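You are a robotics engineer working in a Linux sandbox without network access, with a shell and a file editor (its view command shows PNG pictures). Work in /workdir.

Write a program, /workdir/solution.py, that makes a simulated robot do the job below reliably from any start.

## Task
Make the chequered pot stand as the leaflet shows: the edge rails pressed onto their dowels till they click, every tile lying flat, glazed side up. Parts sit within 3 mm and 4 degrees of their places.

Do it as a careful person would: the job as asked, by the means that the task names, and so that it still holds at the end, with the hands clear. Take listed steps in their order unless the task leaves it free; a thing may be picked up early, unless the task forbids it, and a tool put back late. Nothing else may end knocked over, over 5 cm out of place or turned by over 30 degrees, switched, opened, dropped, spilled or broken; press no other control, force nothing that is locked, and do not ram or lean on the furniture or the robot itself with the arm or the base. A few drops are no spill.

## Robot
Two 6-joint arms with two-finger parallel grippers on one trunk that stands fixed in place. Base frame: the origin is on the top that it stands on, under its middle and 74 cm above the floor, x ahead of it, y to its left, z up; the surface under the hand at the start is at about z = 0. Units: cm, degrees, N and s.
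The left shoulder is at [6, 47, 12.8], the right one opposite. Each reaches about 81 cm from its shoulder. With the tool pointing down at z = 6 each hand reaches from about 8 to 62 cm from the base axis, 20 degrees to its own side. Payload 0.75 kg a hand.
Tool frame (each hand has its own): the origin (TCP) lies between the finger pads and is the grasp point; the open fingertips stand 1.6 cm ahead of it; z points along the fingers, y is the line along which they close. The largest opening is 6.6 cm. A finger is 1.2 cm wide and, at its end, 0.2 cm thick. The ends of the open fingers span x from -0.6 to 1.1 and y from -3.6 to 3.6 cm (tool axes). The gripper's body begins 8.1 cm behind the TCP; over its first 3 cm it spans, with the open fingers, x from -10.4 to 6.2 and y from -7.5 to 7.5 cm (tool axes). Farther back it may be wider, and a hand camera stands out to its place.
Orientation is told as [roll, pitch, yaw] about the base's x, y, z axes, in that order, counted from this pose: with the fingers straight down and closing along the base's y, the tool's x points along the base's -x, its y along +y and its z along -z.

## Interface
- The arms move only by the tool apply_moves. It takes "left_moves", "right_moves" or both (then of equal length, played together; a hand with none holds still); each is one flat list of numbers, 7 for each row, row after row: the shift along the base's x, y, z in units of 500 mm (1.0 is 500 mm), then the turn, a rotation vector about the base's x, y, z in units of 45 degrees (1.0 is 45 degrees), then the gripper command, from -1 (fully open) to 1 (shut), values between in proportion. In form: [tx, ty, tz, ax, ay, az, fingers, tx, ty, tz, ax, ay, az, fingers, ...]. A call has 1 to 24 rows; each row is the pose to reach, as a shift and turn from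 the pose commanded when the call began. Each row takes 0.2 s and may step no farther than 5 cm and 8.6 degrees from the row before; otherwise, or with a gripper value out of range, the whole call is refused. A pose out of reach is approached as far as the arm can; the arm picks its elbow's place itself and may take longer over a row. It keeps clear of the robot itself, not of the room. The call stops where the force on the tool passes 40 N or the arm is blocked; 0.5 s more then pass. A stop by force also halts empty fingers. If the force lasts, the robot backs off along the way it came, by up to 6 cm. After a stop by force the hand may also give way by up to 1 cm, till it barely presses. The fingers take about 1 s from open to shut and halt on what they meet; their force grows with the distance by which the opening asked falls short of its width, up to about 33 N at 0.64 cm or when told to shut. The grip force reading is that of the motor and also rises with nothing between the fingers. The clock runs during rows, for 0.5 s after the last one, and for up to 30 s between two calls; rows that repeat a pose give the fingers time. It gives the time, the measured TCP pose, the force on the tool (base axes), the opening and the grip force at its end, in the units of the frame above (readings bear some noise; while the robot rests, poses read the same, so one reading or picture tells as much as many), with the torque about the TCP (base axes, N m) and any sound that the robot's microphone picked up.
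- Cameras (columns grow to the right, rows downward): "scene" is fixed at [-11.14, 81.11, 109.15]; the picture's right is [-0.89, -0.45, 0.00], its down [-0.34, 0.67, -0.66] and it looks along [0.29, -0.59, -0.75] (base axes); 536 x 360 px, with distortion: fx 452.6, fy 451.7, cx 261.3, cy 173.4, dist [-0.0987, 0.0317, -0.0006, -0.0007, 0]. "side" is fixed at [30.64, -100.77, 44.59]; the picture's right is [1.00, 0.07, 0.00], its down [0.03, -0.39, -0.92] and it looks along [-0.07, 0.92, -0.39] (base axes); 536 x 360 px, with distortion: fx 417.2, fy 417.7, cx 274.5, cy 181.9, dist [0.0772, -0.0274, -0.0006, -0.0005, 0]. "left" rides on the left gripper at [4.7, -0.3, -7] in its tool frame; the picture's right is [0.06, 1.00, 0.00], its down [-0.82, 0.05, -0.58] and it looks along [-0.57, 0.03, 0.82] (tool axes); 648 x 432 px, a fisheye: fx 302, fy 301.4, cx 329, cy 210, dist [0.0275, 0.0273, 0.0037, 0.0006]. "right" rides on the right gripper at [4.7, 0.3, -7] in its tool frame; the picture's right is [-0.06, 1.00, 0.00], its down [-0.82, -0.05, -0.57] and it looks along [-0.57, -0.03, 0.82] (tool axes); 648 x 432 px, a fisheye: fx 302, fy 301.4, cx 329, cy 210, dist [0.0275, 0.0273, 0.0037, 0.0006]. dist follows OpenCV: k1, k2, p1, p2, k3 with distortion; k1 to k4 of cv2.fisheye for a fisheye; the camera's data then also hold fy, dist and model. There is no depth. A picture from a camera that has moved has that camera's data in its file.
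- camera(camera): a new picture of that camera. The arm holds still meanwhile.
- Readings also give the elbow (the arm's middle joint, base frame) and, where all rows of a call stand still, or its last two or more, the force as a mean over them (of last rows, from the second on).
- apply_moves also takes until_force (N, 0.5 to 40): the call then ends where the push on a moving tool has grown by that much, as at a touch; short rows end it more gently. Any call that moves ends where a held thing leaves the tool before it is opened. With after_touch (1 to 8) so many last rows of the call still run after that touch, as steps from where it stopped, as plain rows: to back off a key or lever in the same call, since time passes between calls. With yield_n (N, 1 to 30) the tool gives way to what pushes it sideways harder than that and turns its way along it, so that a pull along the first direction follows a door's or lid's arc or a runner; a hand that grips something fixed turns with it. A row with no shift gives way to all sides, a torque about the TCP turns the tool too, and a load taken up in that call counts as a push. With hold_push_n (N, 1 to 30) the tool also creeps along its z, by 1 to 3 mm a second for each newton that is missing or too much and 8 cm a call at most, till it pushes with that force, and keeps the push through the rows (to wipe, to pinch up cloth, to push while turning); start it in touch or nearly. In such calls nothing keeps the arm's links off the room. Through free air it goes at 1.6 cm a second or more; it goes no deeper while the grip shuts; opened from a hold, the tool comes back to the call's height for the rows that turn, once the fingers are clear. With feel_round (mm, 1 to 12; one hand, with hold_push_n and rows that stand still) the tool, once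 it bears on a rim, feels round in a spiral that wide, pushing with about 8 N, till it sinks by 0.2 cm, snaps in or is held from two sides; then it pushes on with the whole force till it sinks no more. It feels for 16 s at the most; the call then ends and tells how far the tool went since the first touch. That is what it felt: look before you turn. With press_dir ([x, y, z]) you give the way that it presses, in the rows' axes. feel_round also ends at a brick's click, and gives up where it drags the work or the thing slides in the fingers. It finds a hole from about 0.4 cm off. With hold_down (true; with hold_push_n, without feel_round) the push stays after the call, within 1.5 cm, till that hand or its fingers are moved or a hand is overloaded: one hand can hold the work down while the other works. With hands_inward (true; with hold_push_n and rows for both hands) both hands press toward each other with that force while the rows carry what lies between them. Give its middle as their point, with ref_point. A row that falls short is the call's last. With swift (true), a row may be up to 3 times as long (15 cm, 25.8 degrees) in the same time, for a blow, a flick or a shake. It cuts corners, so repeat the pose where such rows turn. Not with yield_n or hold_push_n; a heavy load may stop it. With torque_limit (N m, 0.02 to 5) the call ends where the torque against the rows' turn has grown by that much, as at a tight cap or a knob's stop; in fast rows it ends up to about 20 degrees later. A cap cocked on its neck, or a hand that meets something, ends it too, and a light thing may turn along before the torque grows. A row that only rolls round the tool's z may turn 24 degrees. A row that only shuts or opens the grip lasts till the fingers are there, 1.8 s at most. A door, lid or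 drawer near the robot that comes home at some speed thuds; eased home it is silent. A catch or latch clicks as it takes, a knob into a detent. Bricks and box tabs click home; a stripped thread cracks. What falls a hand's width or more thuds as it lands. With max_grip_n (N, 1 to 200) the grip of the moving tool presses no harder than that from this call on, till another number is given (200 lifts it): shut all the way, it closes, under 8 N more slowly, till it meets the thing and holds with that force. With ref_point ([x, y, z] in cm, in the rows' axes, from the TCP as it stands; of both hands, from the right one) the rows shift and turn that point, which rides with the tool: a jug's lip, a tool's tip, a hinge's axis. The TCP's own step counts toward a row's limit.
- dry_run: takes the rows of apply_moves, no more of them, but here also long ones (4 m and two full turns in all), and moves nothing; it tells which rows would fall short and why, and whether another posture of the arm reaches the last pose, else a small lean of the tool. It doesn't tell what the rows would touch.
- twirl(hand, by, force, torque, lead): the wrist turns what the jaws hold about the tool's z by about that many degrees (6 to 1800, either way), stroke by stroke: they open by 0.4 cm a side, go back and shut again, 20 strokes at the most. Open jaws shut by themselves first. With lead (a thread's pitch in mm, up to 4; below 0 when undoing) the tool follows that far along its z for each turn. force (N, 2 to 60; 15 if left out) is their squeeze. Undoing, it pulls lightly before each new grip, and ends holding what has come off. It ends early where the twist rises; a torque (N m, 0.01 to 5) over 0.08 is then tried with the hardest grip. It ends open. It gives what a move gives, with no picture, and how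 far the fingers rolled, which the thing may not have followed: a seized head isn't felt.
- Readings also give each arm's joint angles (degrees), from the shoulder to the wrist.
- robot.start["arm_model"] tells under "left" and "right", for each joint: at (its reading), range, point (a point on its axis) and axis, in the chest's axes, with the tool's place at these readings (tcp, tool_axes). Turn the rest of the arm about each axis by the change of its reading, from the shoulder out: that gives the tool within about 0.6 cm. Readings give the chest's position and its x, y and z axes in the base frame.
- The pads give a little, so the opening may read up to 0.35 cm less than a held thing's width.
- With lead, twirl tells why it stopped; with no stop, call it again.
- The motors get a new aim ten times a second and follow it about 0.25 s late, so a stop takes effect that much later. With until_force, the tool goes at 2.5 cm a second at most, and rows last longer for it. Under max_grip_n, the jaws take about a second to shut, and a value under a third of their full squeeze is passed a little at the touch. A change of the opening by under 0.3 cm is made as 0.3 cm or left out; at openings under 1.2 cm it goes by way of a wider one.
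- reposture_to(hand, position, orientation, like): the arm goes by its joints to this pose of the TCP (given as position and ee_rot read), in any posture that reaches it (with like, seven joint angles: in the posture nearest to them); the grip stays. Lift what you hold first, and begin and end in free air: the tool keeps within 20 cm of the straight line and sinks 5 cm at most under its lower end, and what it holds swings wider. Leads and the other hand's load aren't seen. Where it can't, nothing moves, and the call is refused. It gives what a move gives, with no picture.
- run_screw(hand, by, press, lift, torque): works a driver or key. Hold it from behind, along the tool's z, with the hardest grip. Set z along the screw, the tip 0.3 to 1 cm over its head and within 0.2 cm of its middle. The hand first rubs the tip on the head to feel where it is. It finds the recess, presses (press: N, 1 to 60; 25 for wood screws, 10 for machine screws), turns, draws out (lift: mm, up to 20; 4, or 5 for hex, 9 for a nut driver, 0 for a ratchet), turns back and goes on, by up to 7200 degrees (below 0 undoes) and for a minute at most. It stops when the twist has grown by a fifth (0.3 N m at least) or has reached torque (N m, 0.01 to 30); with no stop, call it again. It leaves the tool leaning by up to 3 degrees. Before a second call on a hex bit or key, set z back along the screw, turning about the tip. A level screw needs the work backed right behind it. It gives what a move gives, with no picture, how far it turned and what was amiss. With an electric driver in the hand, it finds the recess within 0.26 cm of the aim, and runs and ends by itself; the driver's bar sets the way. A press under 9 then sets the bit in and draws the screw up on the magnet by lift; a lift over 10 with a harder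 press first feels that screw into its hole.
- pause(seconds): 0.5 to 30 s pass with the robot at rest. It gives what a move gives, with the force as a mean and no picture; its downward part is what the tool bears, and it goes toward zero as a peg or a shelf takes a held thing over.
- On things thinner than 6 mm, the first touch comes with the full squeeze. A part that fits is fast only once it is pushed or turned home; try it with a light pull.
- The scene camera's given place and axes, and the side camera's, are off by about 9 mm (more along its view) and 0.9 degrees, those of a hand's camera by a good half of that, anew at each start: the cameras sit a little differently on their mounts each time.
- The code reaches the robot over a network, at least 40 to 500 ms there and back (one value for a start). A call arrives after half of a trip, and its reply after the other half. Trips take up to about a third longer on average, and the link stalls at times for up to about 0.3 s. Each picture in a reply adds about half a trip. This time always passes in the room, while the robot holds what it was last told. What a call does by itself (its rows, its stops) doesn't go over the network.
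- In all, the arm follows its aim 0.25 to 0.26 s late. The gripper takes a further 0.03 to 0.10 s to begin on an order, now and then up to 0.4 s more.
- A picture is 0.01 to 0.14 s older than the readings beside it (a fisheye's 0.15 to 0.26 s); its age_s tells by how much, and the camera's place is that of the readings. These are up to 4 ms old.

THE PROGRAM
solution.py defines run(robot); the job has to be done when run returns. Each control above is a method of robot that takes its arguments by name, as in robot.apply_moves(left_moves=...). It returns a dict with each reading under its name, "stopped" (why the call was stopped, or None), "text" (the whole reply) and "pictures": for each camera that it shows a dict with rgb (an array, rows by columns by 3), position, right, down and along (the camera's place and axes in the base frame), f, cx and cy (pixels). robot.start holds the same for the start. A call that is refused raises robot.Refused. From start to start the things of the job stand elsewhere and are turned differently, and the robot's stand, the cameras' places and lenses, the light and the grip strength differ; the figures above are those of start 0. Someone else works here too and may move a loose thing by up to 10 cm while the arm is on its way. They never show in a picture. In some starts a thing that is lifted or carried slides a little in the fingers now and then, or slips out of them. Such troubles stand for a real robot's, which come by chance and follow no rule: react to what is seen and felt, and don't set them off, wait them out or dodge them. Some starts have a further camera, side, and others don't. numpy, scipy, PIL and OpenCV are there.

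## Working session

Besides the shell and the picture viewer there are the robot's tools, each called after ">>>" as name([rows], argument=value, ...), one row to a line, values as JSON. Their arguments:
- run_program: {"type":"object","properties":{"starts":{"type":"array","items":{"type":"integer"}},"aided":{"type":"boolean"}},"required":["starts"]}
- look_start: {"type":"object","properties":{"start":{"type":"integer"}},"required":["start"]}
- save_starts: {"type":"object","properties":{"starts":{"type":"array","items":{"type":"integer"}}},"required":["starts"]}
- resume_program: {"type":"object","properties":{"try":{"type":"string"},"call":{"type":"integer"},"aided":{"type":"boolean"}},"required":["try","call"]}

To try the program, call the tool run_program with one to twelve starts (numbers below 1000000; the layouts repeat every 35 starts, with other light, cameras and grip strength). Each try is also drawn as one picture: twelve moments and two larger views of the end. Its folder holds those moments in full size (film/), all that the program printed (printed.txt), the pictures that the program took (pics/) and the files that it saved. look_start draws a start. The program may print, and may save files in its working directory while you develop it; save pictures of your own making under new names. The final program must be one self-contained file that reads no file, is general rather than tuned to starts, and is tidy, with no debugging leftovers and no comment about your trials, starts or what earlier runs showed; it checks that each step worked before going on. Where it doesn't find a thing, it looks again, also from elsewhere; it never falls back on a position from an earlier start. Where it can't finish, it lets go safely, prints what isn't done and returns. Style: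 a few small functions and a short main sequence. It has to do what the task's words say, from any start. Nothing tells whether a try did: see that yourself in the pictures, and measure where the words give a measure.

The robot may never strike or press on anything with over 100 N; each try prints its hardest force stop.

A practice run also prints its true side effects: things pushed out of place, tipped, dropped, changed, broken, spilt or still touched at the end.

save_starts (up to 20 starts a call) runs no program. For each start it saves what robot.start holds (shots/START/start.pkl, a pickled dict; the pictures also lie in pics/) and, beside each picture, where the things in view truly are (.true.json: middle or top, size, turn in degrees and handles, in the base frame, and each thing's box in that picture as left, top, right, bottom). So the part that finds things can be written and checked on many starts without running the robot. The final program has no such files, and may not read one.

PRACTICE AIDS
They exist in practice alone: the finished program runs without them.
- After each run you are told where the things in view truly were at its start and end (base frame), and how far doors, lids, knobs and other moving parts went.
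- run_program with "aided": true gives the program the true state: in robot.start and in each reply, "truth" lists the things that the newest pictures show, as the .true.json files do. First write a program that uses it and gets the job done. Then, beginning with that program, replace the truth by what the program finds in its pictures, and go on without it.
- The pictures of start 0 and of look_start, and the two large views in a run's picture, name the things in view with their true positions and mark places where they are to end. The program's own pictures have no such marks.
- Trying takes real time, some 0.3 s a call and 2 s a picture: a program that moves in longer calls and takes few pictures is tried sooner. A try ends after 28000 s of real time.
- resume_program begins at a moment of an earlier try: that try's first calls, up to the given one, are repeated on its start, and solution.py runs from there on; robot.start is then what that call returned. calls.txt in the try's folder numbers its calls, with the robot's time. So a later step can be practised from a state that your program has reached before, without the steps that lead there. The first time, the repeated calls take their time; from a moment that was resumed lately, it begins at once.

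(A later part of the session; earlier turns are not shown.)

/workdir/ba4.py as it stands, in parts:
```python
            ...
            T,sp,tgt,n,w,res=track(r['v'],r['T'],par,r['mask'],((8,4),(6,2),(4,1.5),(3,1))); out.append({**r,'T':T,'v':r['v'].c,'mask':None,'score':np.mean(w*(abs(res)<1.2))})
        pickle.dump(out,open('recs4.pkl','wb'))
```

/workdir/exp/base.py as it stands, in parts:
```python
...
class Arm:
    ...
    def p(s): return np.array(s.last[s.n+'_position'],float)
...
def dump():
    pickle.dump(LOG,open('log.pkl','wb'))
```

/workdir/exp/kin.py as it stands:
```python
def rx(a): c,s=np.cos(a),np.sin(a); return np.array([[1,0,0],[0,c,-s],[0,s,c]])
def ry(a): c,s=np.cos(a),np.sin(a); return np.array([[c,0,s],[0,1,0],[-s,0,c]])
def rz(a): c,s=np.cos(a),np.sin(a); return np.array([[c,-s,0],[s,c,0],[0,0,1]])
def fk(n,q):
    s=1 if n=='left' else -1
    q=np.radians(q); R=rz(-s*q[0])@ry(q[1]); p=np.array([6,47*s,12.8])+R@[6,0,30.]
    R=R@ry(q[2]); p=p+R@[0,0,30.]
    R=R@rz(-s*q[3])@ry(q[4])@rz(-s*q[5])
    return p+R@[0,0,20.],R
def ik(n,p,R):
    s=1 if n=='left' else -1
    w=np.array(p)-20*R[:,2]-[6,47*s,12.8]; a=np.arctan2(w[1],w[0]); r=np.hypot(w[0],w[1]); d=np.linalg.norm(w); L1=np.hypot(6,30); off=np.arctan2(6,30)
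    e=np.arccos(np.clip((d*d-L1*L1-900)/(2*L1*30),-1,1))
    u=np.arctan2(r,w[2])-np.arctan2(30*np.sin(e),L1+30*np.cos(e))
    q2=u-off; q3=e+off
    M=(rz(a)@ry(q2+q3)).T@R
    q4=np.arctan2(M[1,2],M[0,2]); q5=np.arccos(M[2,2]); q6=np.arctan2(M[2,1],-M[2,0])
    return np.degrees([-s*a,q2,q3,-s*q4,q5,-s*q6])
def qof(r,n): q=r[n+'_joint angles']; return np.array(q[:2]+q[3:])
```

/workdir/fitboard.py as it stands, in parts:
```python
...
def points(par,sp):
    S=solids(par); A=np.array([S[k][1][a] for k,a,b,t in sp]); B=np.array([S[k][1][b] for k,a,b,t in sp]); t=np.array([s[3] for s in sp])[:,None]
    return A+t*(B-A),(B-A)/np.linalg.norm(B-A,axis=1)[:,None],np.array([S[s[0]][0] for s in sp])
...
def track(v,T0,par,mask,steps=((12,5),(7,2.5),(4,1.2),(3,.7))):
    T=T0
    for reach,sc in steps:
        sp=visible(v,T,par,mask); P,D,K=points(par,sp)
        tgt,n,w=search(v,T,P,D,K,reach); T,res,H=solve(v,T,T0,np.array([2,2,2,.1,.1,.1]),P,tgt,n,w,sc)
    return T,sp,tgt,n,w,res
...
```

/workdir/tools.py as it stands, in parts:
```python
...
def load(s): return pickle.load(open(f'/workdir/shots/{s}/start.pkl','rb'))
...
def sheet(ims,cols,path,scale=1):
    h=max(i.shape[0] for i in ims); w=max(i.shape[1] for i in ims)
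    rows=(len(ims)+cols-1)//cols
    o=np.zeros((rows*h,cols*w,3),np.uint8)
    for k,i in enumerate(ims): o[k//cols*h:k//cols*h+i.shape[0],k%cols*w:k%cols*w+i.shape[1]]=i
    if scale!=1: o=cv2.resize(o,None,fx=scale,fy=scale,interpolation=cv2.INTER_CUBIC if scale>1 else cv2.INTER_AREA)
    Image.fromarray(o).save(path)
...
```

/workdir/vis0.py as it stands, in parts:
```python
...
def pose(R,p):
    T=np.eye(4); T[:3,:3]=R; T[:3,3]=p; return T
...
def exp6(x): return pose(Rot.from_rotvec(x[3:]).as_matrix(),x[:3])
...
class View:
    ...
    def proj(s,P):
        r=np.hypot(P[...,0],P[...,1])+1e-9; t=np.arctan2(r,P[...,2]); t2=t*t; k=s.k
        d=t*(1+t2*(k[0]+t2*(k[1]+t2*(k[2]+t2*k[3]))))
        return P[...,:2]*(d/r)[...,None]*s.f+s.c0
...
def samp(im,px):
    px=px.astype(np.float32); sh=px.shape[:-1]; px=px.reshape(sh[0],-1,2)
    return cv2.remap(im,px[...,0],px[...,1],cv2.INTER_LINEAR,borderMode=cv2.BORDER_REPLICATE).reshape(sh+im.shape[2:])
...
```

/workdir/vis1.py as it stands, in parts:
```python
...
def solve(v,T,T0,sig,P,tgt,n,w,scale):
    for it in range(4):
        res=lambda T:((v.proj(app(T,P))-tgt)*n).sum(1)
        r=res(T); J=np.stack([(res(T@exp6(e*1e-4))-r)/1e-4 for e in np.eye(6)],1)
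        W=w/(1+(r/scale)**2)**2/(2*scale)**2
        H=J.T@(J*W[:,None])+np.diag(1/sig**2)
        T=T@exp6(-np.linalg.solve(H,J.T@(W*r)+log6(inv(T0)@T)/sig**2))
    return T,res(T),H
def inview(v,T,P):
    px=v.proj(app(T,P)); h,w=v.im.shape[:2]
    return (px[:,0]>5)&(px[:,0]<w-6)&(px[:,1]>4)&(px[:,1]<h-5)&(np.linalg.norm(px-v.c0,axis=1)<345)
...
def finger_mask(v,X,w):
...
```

```bash
cd /workdir; cat > ba5.py <<'E'
import fitboard
from fitboard import *
recs=pickle.load(open('recs4.pkl','rb'))
for r in recs: r['v']=View(r['v']); r['mask']=finger_mask(r['v'],r['X'],6.59); r['T']=r['T']@pose(np.eye(3),[0,0,-.32])
par=np.array([.14,.32,.5,19.6,24.8,1.0,0]); free=[0,1,3,4,6]
def solids(par):
    hw,h1,h2,W,L,th,oy=par; S=[]; sec=((-hw,0),(hw,0),(-hw,h1),(hw,h1),(0,h2))
    for x in (-7.8,-2.6,2.6,7.8): S.append(('rib',np.array([[x+a,y,b] for y in(-10.4,10.4) for a,b in sec])))
    for y in (-10.4,-5.2,0,5.2,10.4): S.append(('rib',np.array([[x,y+a,b] for x in(-7.8,7.8) for a,b in sec])))
    S.append(('wood',box([0,oy,-th/2],[W,L,th])))
    return S
fitboard.solids=solids
vis_all=fitboard.visible
def visible(v,T,par,mask):
    sp=vis_all(v,T,par,mask); P,D,K=points(par,sp); e=inv(T)[:3,3]-P
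    sl=abs(e[:,0]*D[:,1]-e[:,1]*D[:,0])/e[:,2]
    return [s for s,k,a,p in zip(sp,K,sl,P) if (k!='rib' and p[2]>-.1) or (k=='rib' and (a<.1 or (a<.4 and p[2]>.1)))]
fitboard.visible=visible
use=[r for r in recs if r['tag']=='board']
for it in range(4):
    N=len(free); Hs=np.eye(N); bs=np.zeros(N); rr=[]
    for r in use:
        v=r['v']
        T,sp,tgt,n,w,res=track(v,r['T'],par,r['mask'],((5,2),(4,1.))); r['T']=T; r['score']=np.mean(w*(abs(res)<1.2))
        f=lambda par,T:((v.proj(app(T,points(par,sp)[0]))-tgt)*n).sum(1)
        res=f(par,T); W=w/(1+(res/1.5)**2)**2; rr.append(np.median(abs(res[w>.5])))
        Jp=np.stack([(f(par,T@exp6(e*1e-4))-res)/1e-4 for e in np.eye(6)],1)
        Jf=np.stack([(f(par+np.eye(7)[j]*1e-4,T)-res)/1e-4 for j in free],1)
        A=Jp.T@(Jp*W[:,None])+np.eye(6); B=Jp.T@(Jf*W[:,None]); a=Jp.T@(W*res)
        Hs+=Jf.T@(Jf*W[:,None])-B.T@np.linalg.solve(A,B); bs+=Jf.T@(W*res)-B.T@np.linalg.solve(A,a)
    par[free]-=np.linalg.solve(Hs,bs)
    print(par,np.median(rr),np.mean([r['score'] for r in use]))
out=[]
for r in recs:
    T,sp,tgt,n,w,res=track(r['v'],r['T'],par,r['mask'],((5,2),(4,1.))); out.append({**r,'T':T,'v':r['v'].c,'mask':None,'score':np.mean(w*(abs(res)<1.2))})
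pickle.dump(out,open('recs5.pkl','wb'))
outs=[]
for which in ('rib','edge'):
  acc=np.zeros((50,161,3)); cnt=np.zeros(50)
  for r in use:
    if r['score']<.8: continue
    v=r['v']; T=r['T']; eye=inv(T)[:3,3]
    for ax,lines,ts in ((0,(np.arange(4)-1.5)*5.2,np.arange(-9,9,.53)),(1,(np.arange(5)-2)*5.2,np.arange(-7,7,.53))):
      if which=='edge': lines=[[-9.8,9.8],[12.4]][ax]
      for k,c in enumerate(lines):
        sg=np.sign(c-eye[ax]) if which=='rib' else -np.sign(c)
        for t in ts:
            P=np.zeros((161,3)); P[:,ax]=c+sg*np.linspace(-.8,.8,161); P[:,1-ax]=t
            if np.linalg.norm(P[80]-eye)>20 or not inview(v,T,P[[0,-1]]).all(): continue
            px=v.proj(app(T,P))
            if r['mask'][px[::20,1].astype(int),px[::20,0].astype(int)].any(): continue
            b=int(np.floor((sg*(P[80,ax]-eye[ax])/eye[2]+(0 if which=='rib' else .8))/.03))
            if 0<=b<50: acc[b]+=samp(v.im,px[None])[0]; cnt[b]+=1
  im=acc/np.maximum(cnt,1)[:,None,None]; im=np.clip((im-im[:,[0,-1]].mean((1,2))[:,None,None])*(2 if which=='rib' else 1)+140,0,255).astype(np.uint8)
  im=cv2.resize(im,(805,600),interpolation=cv2.INTER_NEAREST)
  for x in range(0,161,10): cv2.line(im,(x*5+2,0),(x*5+2,15 if x!=80 else 720),(255,0,0),1)
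  for y in range(0,51,5): cv2.putText(im,'%.2f'%(y*.03-(0 if which=='rib' else .8)),(0,y*12+4),0,.4,(0,0,0),1)
  outs.append(im)
sheet(outs,2,'v/a.png')
E
time python3 ba5.py
```

```text
[ 0.134  0.368  0.5   19.609 24.815  1.     0.049] 0.1963936400037664 0.89158845
[ 0.131  0.383  0.5   19.612 24.821  1.     0.057] 0.17701371941080632 0.8990546
[ 0.129  0.39   0.5   19.612 24.824  1.     0.06 ] 0.17324475836514236 0.9020224
[ 0.128  0.392  0.5   19.612 24.824  1.     0.061] 0.17286852731705005 0.90312487
real	0m9.661s
user	0m9.327s
sys	0m0.514s
```

View /workdir/v/a.png

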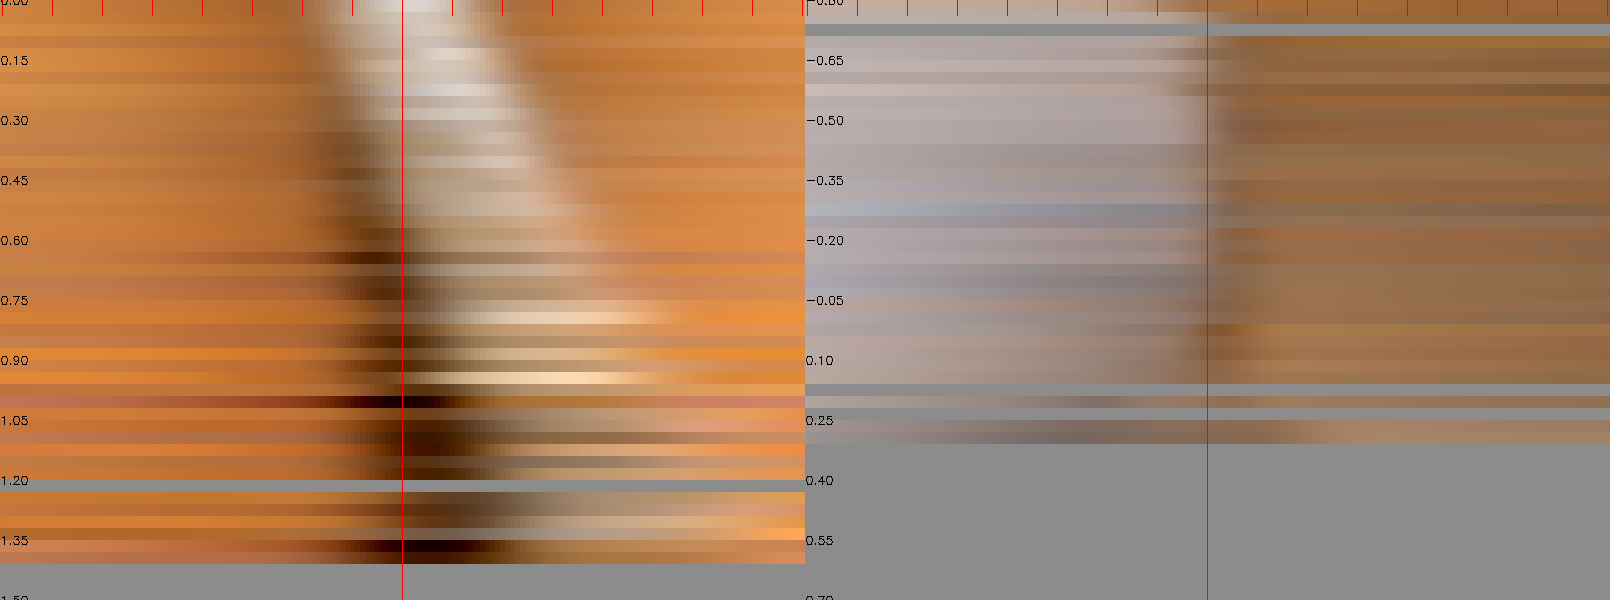

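```bash
cd /workdir; cat > hid.py <<'E'
from fitboard import *
np.set_printoptions(linewidth=200,suppress=True,precision=2)
recs=pickle.load(open('recs5.pkl','rb'))
for st,yb in ((0,-5),(1,5)):
  B=pose(np.eye(3),[37,yb,2.4])
  for n in ('right','left'):
    print(st,n); k=0
    for r in recs:
        if r['st']!=st or r['n']!=n: continue
        Tt=r['Tt']; Tr=B@inv(r['T'])@inv(r['X']); q=ik(n,Tt[:3,3],Tt[:3,:3]); k+=1
        if (k<12 or k>26) and (st==0 or n=='left'): print(r['tag'],q.round(0),'dp',Tr[:3,3]-Tt[:3,3],'dR',Rot.from_matrix(Tr[:3,:3]@Tt[:3,:3].T).as_rotvec(degrees=True),'dq',ik(n,Tr[:3,3],Tr[:3,:3])-q,round(r['score'],2))
E
python3 hid.py
```

```text
0 right
board [ 60.  52.  36.  -2.  97. 153.] dp [ 0.03  0.25 -0.32] dR [-0.79 -1.74 -0.57] dq [ 0.74  0.75 -0.76 -1.8  -0.09  1.26] 0.9
board [ 47.  25.  79.   6.  68. 145.] dp [-0.05  0.19 -0.36] dR [-1.5  -1.43 -0.13] dq [ 1.07  0.45 -0.15 -2.38 -0.3   1.79] 0.86
board [ 58.  18.  87. -17.  68.  65.] dp [ 0.06  0.29 -0.17] dR [-0.45 -1.83  0.27] dq [ 0.89  0.31  0.28 -2.14 -0.77  1.48] 0.9
board [ 56.  16.  97. -10.  61.  55.] dp [ 0.07  0.23 -0.15] dR [-0.58 -1.33  0.3 ] dq [ 0.76  0.4  -0.11 -1.72 -0.35  1.23] 0.96
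board [ 63.  42.  41. -10.  92.  61.] dp [-0.02  0.27 -0.2 ] dR [-0.33 -1.99 -0.59] dq [ 0.85  0.11  0.48 -2.05 -0.92  1.39] 0.83
board [ 64.  47.  38.  -1. 101. -18.] dp [ 0.11  0.32 -0.28] dR [-0.63 -1.77 -0.76] dq [ 0.67  1.07 -1.44 -1.75  0.22  1.29] 0.93
board [54. 37. 52. -2. 91. 53.] dp [ 0.02  0.24 -0.33] dR [-0.93 -1.99 -0.53] dq [ 0.95  0.19  0.37 -2.15 -0.9   1.52] 0.9
board [ 66.  23.  77. -11.  76.  67.] dp [ 0.26  0.25 -0.2 ] dR [-0.34 -1.55 -0.03] dq [ 0.48  0.58 -0.3  -1.66 -0.41  0.91] 0.9
board [ 47.  25.  77.   9.  66. 142.] dp [-0.05  0.22 -0.38] dR [-1.23 -1.28 -0.05] dq [ 0.96  0.43 -0.11 -2.12 -0.45  1.45] 0.91
board [ 65.  46.  34.  -6. 111. 154.] dp [ 0.04  0.28 -0.38] dR [-0.91 -2.18 -0.73] dq [ 0.86  1.   -0.97 -2.14  0.05  1.27] 0.89
board [ 65.  35.  60.  -6.  97. 148.] dp [ 0.05  0.22 -0.35] dR [-0.71 -2.16 -0.12] dq [ 0.89  0.47  0.01 -2.01 -0.56  1.3 ] 0.93
hyst0 [45. 21. 87.  0. 71. 45.] dp [-0.01  0.13 -0.35] dR [-0.9  -1.76  0.18] dq [ 0.97  0.01  0.72 -2.02 -1.29  1.47] 0.79
hyst0 [45. 21. 88. -0. 71. 45.] dp [ 0.1   0.01 -0.34] dR [-0.86 -1.79 -0.06] dq [ 0.75 -0.05  0.79 -2.01 -1.36  1.5 ] 0.81
hyst1 [45. 22. 88. -0. 71. 45.] dp [ 0.05  0.1  -0.34] dR [-0.91 -1.7   0.13] dq [ 0.86  0.07  0.6  -1.95 -1.19  1.43] 0.81
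hyst1 [45. 21. 88. -0. 71. 45.] dp [ 0.02  0.1  -0.35] dR [-0.9  -1.69  0.1 ] dq [ 0.89  0.03  0.69 -1.96 -1.25  1.46] 0.79
hyst2 [45. 21. 88.  0. 71. 45.] dp [ 0.01  0.04 -0.4 ] dR [-0.84 -1.8   0.09] dq [ 0.86 -0.09  0.97 -1.99 -1.51  1.46] 0.81
hyst2 [45. 21. 87. -0. 71. 45.] dp [ 0.04  0.07 -0.37] dR [-0.87 -1.79  0.07] dq [ 0.87 -0.02  0.81 -2.02 -1.4   1.48] 0.82
hyst3 [45. 21. 87.  0. 71. 45.] dp [ 0.04  0.1  -0.36] dR [-0.81 -1.71  0.02] dq [ 0.86  0.01  0.72 -1.9  -1.34  1.48] 0.8
hyst3 [45. 22. 88. -0. 71. 45.] dp [ 0.08  0.07 -0.33] dR [-0.95 -1.87  0.11] dq [ 0.88  0.    0.7  -2.13 -1.31  1.5 ] 0.79
hyst4 [45. 22. 88. -0. 71. 45.] dp [-0.04  0.03 -0.34] dR [-1.02 -1.68  0.07] dq [ 0.92 -0.06  0.82 -2.04 -1.17  1.55] 0.82
hyst4 [45. 22. 88. -0. 71. 45.] dp [ 0.16  0.21 -0.34] dR [-0.49 -2.    0.09] dq [ 0.83  0.03  0.66 -1.9  -1.72  1.41] 0.8
hyst5 [45. 22. 88.  0. 71. 45.] dp [ 0.01  0.08 -0.37] dR [-0.86 -1.77  0.06] dq [ 0.9  -0.03  0.82 -1.99 -1.4   1.52] 0.81
hyst5 [45. 22. 87.  0. 71. 45.] dp [ 0.03  0.08 -0.33] dR [-0.82 -1.75  0.19] dq [ 0.86 -0.06  0.78 -1.94 -1.34  1.33] 0.81
0 left
board [59. 36. 54.  1. 89. 63.] dp [-0.4   0.06 -0.13] dR [-3.19  2.47  0.81] dq [-1.09 -2.03  3.9   3.79 -3.27 -0.53] 0.91
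board [ 55.  51.  41.  20. 103.  53.] dp [-0.16 -0.14  0.22] dR [-3.42  2.41  1.35] dq [-1.15 -2.07  4.24  3.69 -3.3  -1.33] 0.96
board [64. 39. 55. -6. 86. 67.] dp [-0.41 -0.03 -0.17] dR [-2.65  2.93  0.86] dq [-1.01 -1.34  2.53  3.81 -2.3  -0.22] 0.95
board [ 64.  43.  51.  -4.  96. -33.] dp [-0.39 -0.15 -0.19] dR [-2.63  3.17  0.89] dq [-1.06 -0.99  1.96  3.96 -1.91 -0.4 ] 0.8
board [ 62.  36.  67.  13.  63. -37.] dp [-0.07 -0.16  0.22] dR [-2.93  2.36  1.92] dq [-0.93 -1.03  2.18  3.89 -2.53 -0.61] 0.96
board [ 64.  36.  56.  -2.  91. 146.] dp [-0.56 -0.   -0.2 ] dR [-2.77  2.68  0.62] dq [-0.85 -1.79  3.45  3.62 -2.97 -0.33] 0.98
board [ 49.  32.  64.  20.  70. -52.] dp [ 0.01 -0.03  0.42] dR [-3.44  1.87  1.61] dq [-1.14 -1.31  2.48  4.06 -2.34 -0.95] 0.85
board [ 62.  28.  71.   4.  75. -20.] dp [-0.36 -0.19 -0.01] dR [-2.98  2.46  1.49] dq [-0.92 -1.09  2.16  3.73 -2.47 -0.32] 0.88
board [ 55.  26.  77.  15.  62. -39.] dp [-0.05 -0.12  0.28] dR [-3.16  2.    1.92] dq [-1.01 -1.01  1.96  3.92 -2.25 -0.69] 0.87
board [56. 46. 36. -2. 96. 54.] dp [-0.31 -0.   -0.08] dR [-3.13  2.27  0.23] dq [-1.05 -2.6   5.    3.69 -3.7  -0.34] 0.86
board [60. 43. 54. -4. 82. 52.] dp [-0.35 -0.05 -0.14] dR [-2.87  2.64  1.22] dq [-1.01 -1.32  2.61  3.77 -2.41 -0.19] 0.83
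hyst0 [55. 45. 46.  0. 89. 55.] dp [-0.32 -0.07 -0.03] dR [-3.15  2.28  0.78] dq [-1.   -1.82  3.51  3.69 -2.93 -0.42] 0.87
hyst0 [55. 45. 45. -0. 89. 55.] dp [-0.24  0.07 -0.13] dR [-3.36  2.03  0.88] dq [-1.13 -2.35  4.66  3.62 -3.86 -0.49] 0.85
hyst1 [55. 47. 45.  0. 89. 55.] dp [-0.33  0.05 -0.19] dR [-3.46  1.76  0.76] dq [-0.99 -2.72  5.47  3.45 -4.54 -0.54] 0.85
hyst1 [55. 46. 46. -0. 89. 55.] dp [-0.35  0.03 -0.21] dR [-3.48  1.65  0.76] dq [-0.93 -2.71  5.48  3.38 -4.65 -0.49] 0.85
hyst2 [55. 46. 45.  0. 89. 55.] dp [-0.34  0.04 -0.22] dR [-3.38  1.83  0.77] dq [-0.98 -2.57  5.24  3.46 -4.35 -0.52] 0.87
hyst2 [55. 46. 45. -0. 89. 55.] dp [-0.25 -0.15 -0.1 ] dR [-3.28  2.19  0.86] dq [-1.02 -1.68  3.39  3.69 -3.11 -0.38] 0.87
hyst3 [55. 46. 45.  0. 89. 55.] dp [-0.32 -0.05 -0.02] dR [-3.15  2.34  0.89] dq [-1.04 -1.88  3.61  3.74 -2.94 -0.38] 0.87
hyst3 [55. 46. 46. -0. 89. 55.] dp [-0.25  0.09 -0.21] dR [-3.31  1.51  0.73] dq [-0.98 -2.64  5.35  3.16 -4.53 -0.53] 0.86
hyst4 [55. 46. 46.  0. 89. 55.] dp [-0.33  0.06  0.07] dR [-2.7   2.38  0.89] dq [-1.02 -1.71  3.11  3.51 -2.22 -0.35] 0.87
hyst4 [55. 46. 45. -0. 89. 55.] dp [-0.26 -0.1  -0.12] dR [-3.18  2.18  0.89] dq [-1.02 -1.71  3.49  3.63 -3.1  -0.37] 0.87
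hyst5 [55. 46. 45. -0. 89. 55.] dp [-0.32 -0.1  -0.06] dR [-3.21  2.44  1.06] dq [-1.05 -1.73  3.4   3.85 -2.87 -0.2 ] 0.88
hyst5 [55. 46. 45. -0. 89. 55.] dp [-0.3  -0.06 -0.05] dR [-3.11  2.26  0.78] dq [-1.02 -1.8   3.49  3.65 -2.91 -0.44] 0.86
1 right
1 left
board [ 59.  16.  86.  -2.  79. 141.] dp [ 0.13  0.07 -0.14] dR [ 0.31 -0.82 -3.01] dq [ 0.24 -0.13  0.48 -0.96 -0.64 -2.53] 0.96
board [56. 31. 64. 11. 94. 47.] dp [-0.    0.04 -0.29] dR [-0.01 -0.6  -2.86] dq [ 0.36  0.14  0.23 -0.93 -0.24 -2.53] 0.89
board [ 40.  18.  88.  23.  65. -65.] dp [-0.18  0.12 -0.41] dR [ 0.77 -1.69 -2.84] dq [ 0.48 -0.1   0.66 -1.19 -0.54 -2.45] 0.89
board [ 55.  11.  96.   5.  68. -28.] dp [-0.08  0.01 -0.33] dR [ 0.58 -1.36 -3.1 ] dq [ 0.65  0.03  0.57 -1.3  -0.74 -2.13] 0.82
board [59. 37. 54. -2. 88. 68.] dp [-0.02  0.01 -0.2 ] dR [ 0.59 -0.76 -2.83] dq [ 0.35 -0.06  0.51 -0.9  -0.46 -2.44] 0.89
board [ 46.  11.  98.  19.  58. -50.] dp [-0.2   0.01 -0.39] dR [ 0.83 -1.78 -3.02] dq [ 0.71  0.03  0.51 -1.34 -0.63 -2.2 ] 0.89
board [ 63.  36.  63.   6.  76. -38.] dp [-0.13 -0.03 -0.28] dR [ 0.63 -1.31 -2.96] dq [ 0.6   0.23  0.06 -1.3  -0.11 -2.17] 0.88
board [ 66.  39.  62. -12.  98. 148.] dp [ 0.15 -0.12 -0.14] dR [ 0.27  0.02 -2.69] dq [ 0.26  0.2  -0.02 -0.87 -0.45 -2.34] 0.9
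board [ 54.  36.  53.  12. 101.  51.] dp [ 0.01  0.04 -0.33] dR [ 0.02 -0.7  -2.74] dq [ 0.36  0.07  0.38 -1.01 -0.34 -2.56] 0.95
board [57. 48. 41.  5. 95. 55.] dp [-0.02 -0.04 -0.27] dR [ 0.42 -0.69 -2.74] dq [ 0.39  0.33 -0.14 -0.96 -0.01 -2.38] 0.89
board [49. 27. 73. -2. 80. 48.] dp [-0.03 -0.06 -0.23] dR [ 1.01 -0.66 -2.92] dq [ 0.54  0.29  0.   -1.15 -0.05 -2.19] 0.91
hyst0 [48. 26. 79.  0. 75. 48.] dp [-0.04 -0.08 -0.19] dR [ 1.06 -0.59 -3.01] dq [ 0.57  0.43 -0.33 -1.17  0.29 -2.14] 0.85
hyst0 [48. 26. 79.  0. 75. 48.] dp [ 0.   -0.08 -0.22] dR [ 1.08 -0.57 -2.97] dq [ 0.54  0.52 -0.41 -1.18  0.3  -2.13] 0.81
hyst1 [48. 27. 79.  0. 75. 48.] dp [-0.01 -0.07 -0.23] dR [ 0.95 -0.48 -3.04] dq [ 0.49  0.48 -0.33 -1.06  0.22 -2.26] 0.83
hyst1 [48. 26. 79.  0. 75. 48.] dp [-0.01 -0.08 -0.22] dR [ 1.04 -0.59 -3.04] dq [ 0.54  0.47 -0.34 -1.17  0.24 -2.19] 0.89
hyst2 [48. 26. 79.  0. 75. 48.] dp [-0.01 -0.05 -0.21] dR [ 1.01 -0.51 -2.97] dq [ 0.51  0.44 -0.32 -1.11  0.27 -2.16] 0.78
hyst2 [48. 26. 78.  0. 75. 48.] dp [-0.02 -0.06 -0.24] dR [ 0.97 -0.65 -2.99] dq [ 0.54  0.38 -0.14 -1.16  0.05 -2.15] 0.84
hyst3 [48. 26. 79.  0. 75. 48.] dp [-0.04 -0.09 -0.23] dR [ 1.01 -0.44 -2.97] dq [ 0.53  0.52 -0.4  -1.04  0.35 -2.17] 0.82
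hyst3 [48. 26. 79. -0. 75. 48.] dp [-0.03 -0.08 -0.21] dR [ 1.02 -0.56 -2.99] dq [ 0.55  0.44 -0.3  -1.15  0.24 -2.14] 0.85
hyst4 [48. 26. 79. -0. 75. 48.] dp [-0.   -0.09 -0.2 ] dR [ 1.04 -0.6  -2.99] dq [ 0.55  0.47 -0.38 -1.18  0.27 -2.13] 0.87
hyst4 [48. 26. 79. -0. 74. 48.] dp [ 0.   -0.09 -0.22] dR [ 1.06 -0.58 -3.  ] dq [ 0.53  0.51 -0.39 -1.16  0.26 -2.17] 0.87
hyst5 [48. 26. 79. -0. 75. 49.] dp [-0.02 -0.07 -0.21] dR [ 0.95 -0.56 -3.  ] dq [ 0.52  0.4  -0.23 -1.1   0.15 -2.2 ] 0.84
hyst5 [48. 26. 79.  0. 75. 48.] dp [ 0.   -0.08 -0.23] dR [ 1.04 -0.55 -2.98] dq [ 0.52  0.52 -0.4  -1.14  0.29 -2.16] 0.79
```

```bash
cd /workdir; ls; wc -l *.py exp/*.py
```

```text
ba.py
ba2.py
ba3.py
ba4.py
ba5.py
exp
fitboard.py
fitfinger.py
hid.py
pics
recs.pkl
recs2.pkl
recs3.pkl
recs4.pkl
recs5.pkl
runs
shots
solution.py
start0
straight.py
tools.py
v
vis0.py
vis1.py
   35 ba.py
   49 ba2.py
   42 ba3.py
   42 ba4.py
   59 ba5.py
   64 fitboard.py
   63 fitfinger.py
   11 hid.py
   84 solution.py
   26 straight.py
   26 tools.py
   29 vis0.py
   76 vis1.py
   36 exp/base.py
   30 exp/e1.py
   29 exp/e2.py
   19 exp/kin.py
  720 total
```

```bash
cd /workdir; cat tools.py; cat exp/base.py; cat exp/kin.py; cat exp/e2.py; cat vis0.py; cat vis1.py
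```

```text
import pickle, json, glob, numpy as np, cv2
from PIL import Image
def load(s): return pickle.load(open(f'/workdir/shots/{s}/start.pkl','rb'))
def truth(s):
    out={}
    for f in glob.glob(f'/workdir/shots/{s}/pics/*.true.json'):
        for t in json.load(open(f))['things']:
            out[(t['name'],tuple(t['centre']))]=t
    return sorted(out.values(),key=lambda t:(t['name'],t['centre']))
def sheet(ims,cols,path,scale=1):
    h=max(i.shape[0] for i in ims); w=max(i.shape[1] for i in ims)
    rows=(len(ims)+cols-1)//cols
    o=np.zeros((rows*h,cols*w,3),np.uint8)
    for k,i in enumerate(ims): o[k//cols*h:k//cols*h+i.shape[0],k%cols*w:k%cols*w+i.shape[1]]=i
    if scale!=1: o=cv2.resize(o,None,fx=scale,fy=scale,interpolation=cv2.INTER_CUBIC if scale>1 else cv2.INTER_AREA)
    Image.fromarray(o).save(path)
def pic(path): return np.array(Image.open(path).convert('RGB'))
def zoom(im,x0,y0,w,h,k): return cv2.resize(np.ascontiguousarray(im[y0:y0+h,x0:x0+w]),None,fx=k,fy=k,interpolation=cv2.INTER_CUBIC)
def gam(im,g=0.6): return (255*(im/255.)**g).astype(np.uint8)
def gridzoom(im,x0,y0,w,h,k,step=20):
    z=zoom(im,x0,y0,w,h,k).copy()
    for x in range((x0//step+1)*step,x0+w,step):
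        X=int((x-x0+.5)*k); cv2.line(z,(X,0),(X,8),(255,0,0),1); cv2.putText(z,str(x),(X-10,20),0,0.4,(255,0,0),1)
        for y in range((y0//step+1)*step,y0+h,step): cv2.circle(z,(X,int((y-y0+.5)*k)),1,(255,0,0),-1)
    for y in range((y0//step+1)*step,y0+h,step): cv2.putText(z,str(y),(0,int((y-y0+.5)*k)+4),0,0.4,(255,0,0),1)
    return z
import numpy as np, pickle, os, time
from scipy.spatial.transform import Rotation as Rot
R0=np.diag([-1.,1,-1])
def rmat(e): return Rot.from_euler('xyz',e,degrees=True).as_matrix()@R0
def euler(R): return Rot.from_matrix(R@R0).as_euler('xyz',degrees=True)
LOG=[]
class Arm:
    def __init__(s,robot,name):
        s.r=robot; s.n=name; s.last=robot.start; s.g=-1
        s.cp=np.array(s.last[name+'_position'],float); s.cR=rmat(s.last[name+'_ee_rot'])
    @property
    def p(s): return np.array(s.last[s.n+'_position'],float)
    @property
    def R(s): return rmat(s.last[s.n+'_ee_rot'])
    def go(s,p=None,R=None,g=None,step=3.0,hold=0,**kw):
        p=s.cp if p is None else np.array(p,float); R=s.cR if R is None else R
        if g is not None: s.g=g
        d=p-s.cp; w=Rot.from_matrix(R@s.cR.T).as_rotvec(degrees=True)
        n=max(1,int(np.ceil(max(np.linalg.norm(d)/step,np.linalg.norm(w)/7))))
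        done=0
        while done<n:
            m=min(24-hold,n-done)
            rows=[]
            for i in list(range(1,m+1))+[m]*hold: rows+=list(d*i/n/50)+list(w*i/n/45)+[s.g]
            s.last=s.r.apply_moves(**{s.n+'_moves':[float(x) for x in rows]},**kw)
            done+=m
            if s.last['stopped']: break
        s.cp=p; s.cR=R
        L=s.last
        print(s.n,'t',L['time'],'cmd',np.round(p,2),np.round(euler(R),1),'err',np.round(s.p-p,2),np.round(Rot.from_matrix(s.R@R.T).as_rotvec(degrees=True),2),'F',L[s.n+'_force'],'op',L[s.n+'_opening'],L[s.n+'_gripper_force'],'q',L[s.n+'_joint angles'],L['stopped'],list(L.get('pictures',{})))
        return s.last
    def pic(s,tag='',cam=None):
        r=s.r.camera(camera=cam or s.n); r={**s.last,**r}; r.pop("truth",None)
        LOG.append((tag,s.n,r)); return r
def dump():
    pickle.dump(LOG,open('log.pkl','wb'))
def rx(a): c,s=np.cos(a),np.sin(a); return np.array([[1,0,0],[0,c,-s],[0,s,c]])
def ry(a): c,s=np.cos(a),np.sin(a); return np.array([[c,0,s],[0,1,0],[-s,0,c]])
def rz(a): c,s=np.cos(a),np.sin(a); return np.array([[c,-s,0],[s,c,0],[0,0,1]])
def fk(n,q):
    s=1 if n=='left' else -1
    q=np.radians(q); R=rz(-s*q[0])@ry(q[1]); p=np.array([6,47*s,12.8])+R@[6,0,30.]
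    R=R@ry(q[2]); p=p+R@[0,0,30.]
    R=R@rz(-s*q[3])@ry(q[4])@rz(-s*q[5])
    return p+R@[0,0,20.],R
def ik(n,p,R):
    s=1 if n=='left' else -1
    w=np.array(p)-20*R[:,2]-[6,47*s,12.8]; a=np.arctan2(w[1],w[0]); r=np.hypot(w[0],w[1]); d=np.linalg.norm(w); L1=np.hypot(6,30); off=np.arctan2(6,30)
    e=np.arccos(np.clip((d*d-L1*L1-900)/(2*L1*30),-1,1))
    u=np.arctan2(r,w[2])-np.arctan2(30*np.sin(e),L1+30*np.cos(e))
    q2=u-off; q3=e+off
    M=(rz(a)@ry(q2+q3)).T@R
    q4=np.arctan2(M[1,2],M[0,2]); q5=np.arccos(M[2,2]); q6=np.arctan2(M[2,1],-M[2,0])
    return np.degrees([-s*a,q2,q3,-s*q4,q5,-s*q6])
def qof(r,n): q=r[n+'_joint angles']; return np.array(q[:2]+q[3:])
def run(robot):
    A={'left':Arm(robot,'left'),'right':Arm(robot,'right')}
    rng=np.random.default_rng(1)
    yb=[t for t in robot.start['truth'] if 'long' in t['name']][0]['centre'][1]-29.8
    J=[]
    for n,o in (('right','left'),('left','right')):
        s=1 if n=='left' else -1
        A[o].go([30,-40*s,25],rmat([0,0,0]))
        a=A[n]; k=0
        a.go([30,15*s,22],rmat([0,0,0]))
        while k<26:
            p=np.array([rng.uniform(28,41),yb+rng.uniform(-9,9),rng.uniform(7,16)])
            R=rz(np.radians(rng.choice([0,0,-90*s,90*s])+rng.uniform(-10,10)))@R0@ry(np.radians(rng.uniform(-25,25)))
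            q=ik(n,p,R)
            if q[2]<30 or abs(q[5])>165 or q[1]>66 or q[4]>120: continue
            q0=ik(n,a.cp,a.cR)
            if abs(q[5]-q0[5])>100:
                a.go([32,yb+12*s,16],rmat([0,0,-50*s]))
            a.go(p,R,hold=2); a.pic('board'); k+=1
        a.go([32,yb+12*s,16],rmat([0,0,-50*s]))
        a.go([38,yb+8*s,9],rmat([0,0,0]),hold=2)
        q0=ik(n,a.cp,a.cR)
        for j in range(6):
            for i,d in enumerate([3,2.5,2,1.5,1,.5,0,-3,-2.5,-2,-1.5,-1,-.5,0]):
                q=q0.copy(); q[j]+=d*(0.5 if j<3 else 1)
                r=a.go(*fk(n,q)); J.append((n,j,q,{k:v for k,v in r.items() if k!='truth'}))
                if d==0: a.pic('hyst%d'%j)
    pickle.dump(J,open('joints.pkl','wb'))
    dump()
import numpy as np, cv2
from scipy.spatial.transform import Rotation as Rot
def pose(R,p):
    T=np.eye(4); T[:3,:3]=R; T[:3,3]=p; return T
def inv(T): return pose(T[:3,:3].T,-T[:3,:3].T@T[:3,3])
def app(T,P): return np.asarray(P)@T[:3,:3].T+T[:3,3]
def exp6(x): return pose(Rot.from_rotvec(x[3:]).as_matrix(),x[:3])
def log6(T): return np.r_[T[:3,3],Rot.from_matrix(T[:3,:3]).as_rotvec()]
class View:
    def __init__(s,c):
        s.c=c; s.rgb=c['rgb']; s.im=c['rgb'].astype(np.float32)
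        R=np.array([c['right'],c['down'],c['along']]).T; u,_,v=np.linalg.svd(R)
        s.T=pose(u@v,c['position']); s.k=np.array(c['dist']); s.f=np.array([c['f'],c['fy']]); s.c0=np.array([c['cx'],c['cy']])
    def proj(s,P):
        r=np.hypot(P[...,0],P[...,1])+1e-9; t=np.arctan2(r,P[...,2]); t2=t*t; k=s.k
        d=t*(1+t2*(k[0]+t2*(k[1]+t2*(k[2]+t2*k[3]))))
        return P[...,:2]*(d/r)[...,None]*s.f+s.c0
    def ray(s,px):
        m=(np.asarray(px,float)-s.c0)/s.f; d=np.linalg.norm(m,axis=-1)+1e-9; k=s.k
        tt=np.linspace(0,1.6,800); t2=tt*tt
        t=np.interp(d,tt*(1+t2*(k[0]+t2*(k[1]+t2*(k[2]+t2*k[3])))),tt)
        return np.concatenate([m*(np.sin(t)/d)[...,None],np.cos(t)[...,None]],-1)
def samp(im,px):
    px=px.astype(np.float32); sh=px.shape[:-1]; px=px.reshape(sh[0],-1,2)
    return cv2.remap(im,px[...,0],px[...,1],cv2.INTER_LINEAR,borderMode=cv2.BORDER_REPLICATE).reshape(sh+im.shape[2:])
def ortho(v,T,x0,x1,y0,y1,res,z=0):
    X,Y=np.meshgrid(np.arange(x1,x0,-res),np.arange(y1,y0,-res),indexing='ij')
    px=v.proj(app(T,np.stack([X,Y,np.full_like(X,z)],-1))).astype(np.float32)
    return cv2.remap(v.rgb,px[...,0],px[...,1],cv2.INTER_CUBIC)
from vis0 import *
TINT={'wood':(1,0,-1),'rib':(-1,0,1),'blue':(-.25,-.75,1),'green':(-.75,1,-.25)}
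def tint(rgb,kind):
    total=rgb.sum(-1)+30
    return -.25*np.log(total) if kind=='dark' else rgb@np.array(TINT[kind],np.float32)/total
def seg(a,b,step,margin=0.):
    L=np.linalg.norm(b-a); n=int((L-2*margin)/step+.5)
    if n<1: return np.zeros((0,3)),np.zeros((0,3))
    t=(margin+(np.arange(n)+.5)*(L-2*margin)/n)/L
    return a+t[:,None]*(b-a),np.tile((b-a)/L,(n,1))
def box(c,size): return np.array(c)+np.array([[x,y,z] for x in(-.5,.5) for y in(-.5,.5) for z in(-.5,.5)])*size
def outline_idx(V,eye):
    flat=(V[:,:2]-eye[:2])/np.maximum(eye[2]-V[:,2:],.1)
    return cv2.convexHull(flat.astype(np.float32),clockwise=False,returnPoints=False)[:,0]
def normals(v,T,P,D):
    px=v.proj(app(T,P)); t=v.proj(app(T,P+.02*D))-px; t/=np.linalg.norm(t,axis=1)[:,None]+1e-12
    return px,t,np.stack([-t[:,1],t[:,0]],1)
def search(v,T,P,D,kinds,reach):
    """n points outward; returns targets, normals, strengths"""
    px,t,n=normals(v,T,P,D)
    o=np.arange(-reach-4,reach+4.1,.5)
    prof=samp(v.im,px[:,None,None]+o[None,:,None,None]*n[:,None,None]+np.arange(-3,4,1.5)[None,None,:,None]*t[:,None,None]).mean(2)
    prof=cv2.GaussianBlur(prof,(5,1),1.2)
    g=np.linalg.norm(prof[:,10:-6]-prof[:,6:-10],axis=2); o=o[8:-8]
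    f=np.zeros(prof.shape[:2],np.float32)
    for k in set(kinds): f[kinds==k]=tint(prof[kinds==k],k)
    step=f[:,3:-13]-f[:,13:-3]
    peak=np.zeros_like(g,bool); peak[:,1:-1]=(g[:,1:-1]>=g[:,:-2])&(g[:,1:-1]>g[:,2:])
    score=peak*np.clip(step,0,.25)*np.sqrt(g)*(1-.5*(o/reach)**2)
    i=np.clip(score.argmax(1),1,len(o)-2); r=np.arange(len(P))
    a,b,c=g[r,i-1],g[r,i],g[r,i+1]
    off=o[i]+.25*np.clip((a-c)/np.minimum(a-2*b+c,-1e-6),-1,1)
    return px+off[:,None]*n,n,np.clip((step[r,i]-.02)/.06,0,1)*peak[r,i]
def solve(v,T,T0,sig,P,tgt,n,w,scale):
    for it in range(4):
        res=lambda T:((v.proj(app(T,P))-tgt)*n).sum(1)
        r=res(T); J=np.stack([(res(T@exp6(e*1e-4))-r)/1e-4 for e in np.eye(6)],1)
        W=w/(1+(r/scale)**2)**2/(2*scale)**2
        H=J.T@(J*W[:,None])+np.diag(1/sig**2)
        T=T@exp6(-np.linalg.solve(H,J.T@(W*r)+log6(inv(T0)@T)/sig**2))
    return T,res(T),H
def inview(v,T,P):
    px=v.proj(app(T,P)); h,w=v.im.shape[:2]
    return (px[:,0]>5)&(px[:,0]<w-6)&(px[:,1]>4)&(px[:,1]<h-5)&(np.linalg.norm(px-v.c0,axis=1)<345)
def draw(v,T,P,tgt=None,w=None,k=2,im=None,col=(255,0,0)):
    if im is None: im=cv2.resize((255*(v.rgb/255.)**.7).astype(np.uint8),None,fx=k,fy=k,interpolation=cv2.INTER_CUBIC)
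    if tgt is not None:
        for p,ww in zip(tgt,w):
            if ww>.3: cv2.circle(im,tuple(int(a*8) for a in (p+.5)*k-.5),12,(255,255,0),-1,cv2.LINE_AA,3)
    for p in v.proj(app(T,P)): cv2.circle(im,tuple(int(a*8) for a in (p+.5)*k-.5),8,col,-1,cv2.LINE_AA,3)
    return im
FINGER=np.array([[1.735,2.175,-3.],[.83,.176,1.55],[.83,-.012,1.533],[-.133,-.019,1.531],[-1.953,.491,-3.4]])
def finger_edges(w):
    P=[];D=[]
    for s in (1,-1):
        G=FINGER*[1,s,1]+[0,s*w/2,0]
        for a,b,st,m in ((0,1,.28,.3),(2,3,.1,.2),(3,4,.3,.3)):
            p,d=seg(G[a],G[b],st,m); P.append(p); D.append(s*d)
    return np.vstack(P),np.vstack(D)
def mount(v,X0,w):
    P,D=finger_edges(w); T0=T=inv(X0); kinds=np.array(['dark']*len(P))
    px,t,n=normals(v,T,P,D); f=np.clip(tint(cv2.GaussianBlur(v.im,(0,0),2),'dark'),-1.5,-1.3)
    g=np.arange(-1.54,1.55,.14); S=np.stack(np.meshgrid(g,g,g),-1).reshape(-1,1,3)
    q=v.proj(app(T,P[None,::2]+S)); n=n[::2]
    T=T@pose(np.eye(3),S[(samp(f,q-4*n)-samp(f,q+4*n)).mean(1).argmax(),0])
    for reach,sc in ((8,3),(4,1.5),(3,.7)):
        tgt,nn,ww=search(v,T,P,D,kinds,reach); T,res,H=solve(v,T,T0,np.array([.5,.5,.5,.006,.006,.006]),P,tgt,nn,ww,sc)
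    return inv(T),np.mean((abs(res)<1)*ww)
def finger_mask(v,X,w):
    m=np.zeros(v.im.shape[:2],np.uint8)
    for s in (1,-1):
        G=np.array([FINGER[0],FINGER[1],FINGER[2],FINGER[3],FINGER[4],[-2.7,.7,-5.4],[-3,.7,-7.5],[0,9,-7.5],[2.9,9,-3.8],[2.6,.7,-3.9],FINGER[0]])*[1,s,1]+[0,s*w/2,0]
        pts=np.vstack([np.linspace(a,b,8) for a,b in zip(G,G[1:])])
        px=v.proj(app(inv(X),pts)).astype(np.int32)
        cv2.fillPoly(m,[px],1); cv2.fillPoly(m,[px[:64]],1); cv2.fillPoly(m,[px[56:]],1)
    return cv2.dilate(m,np.ones((9,9)))>0
```

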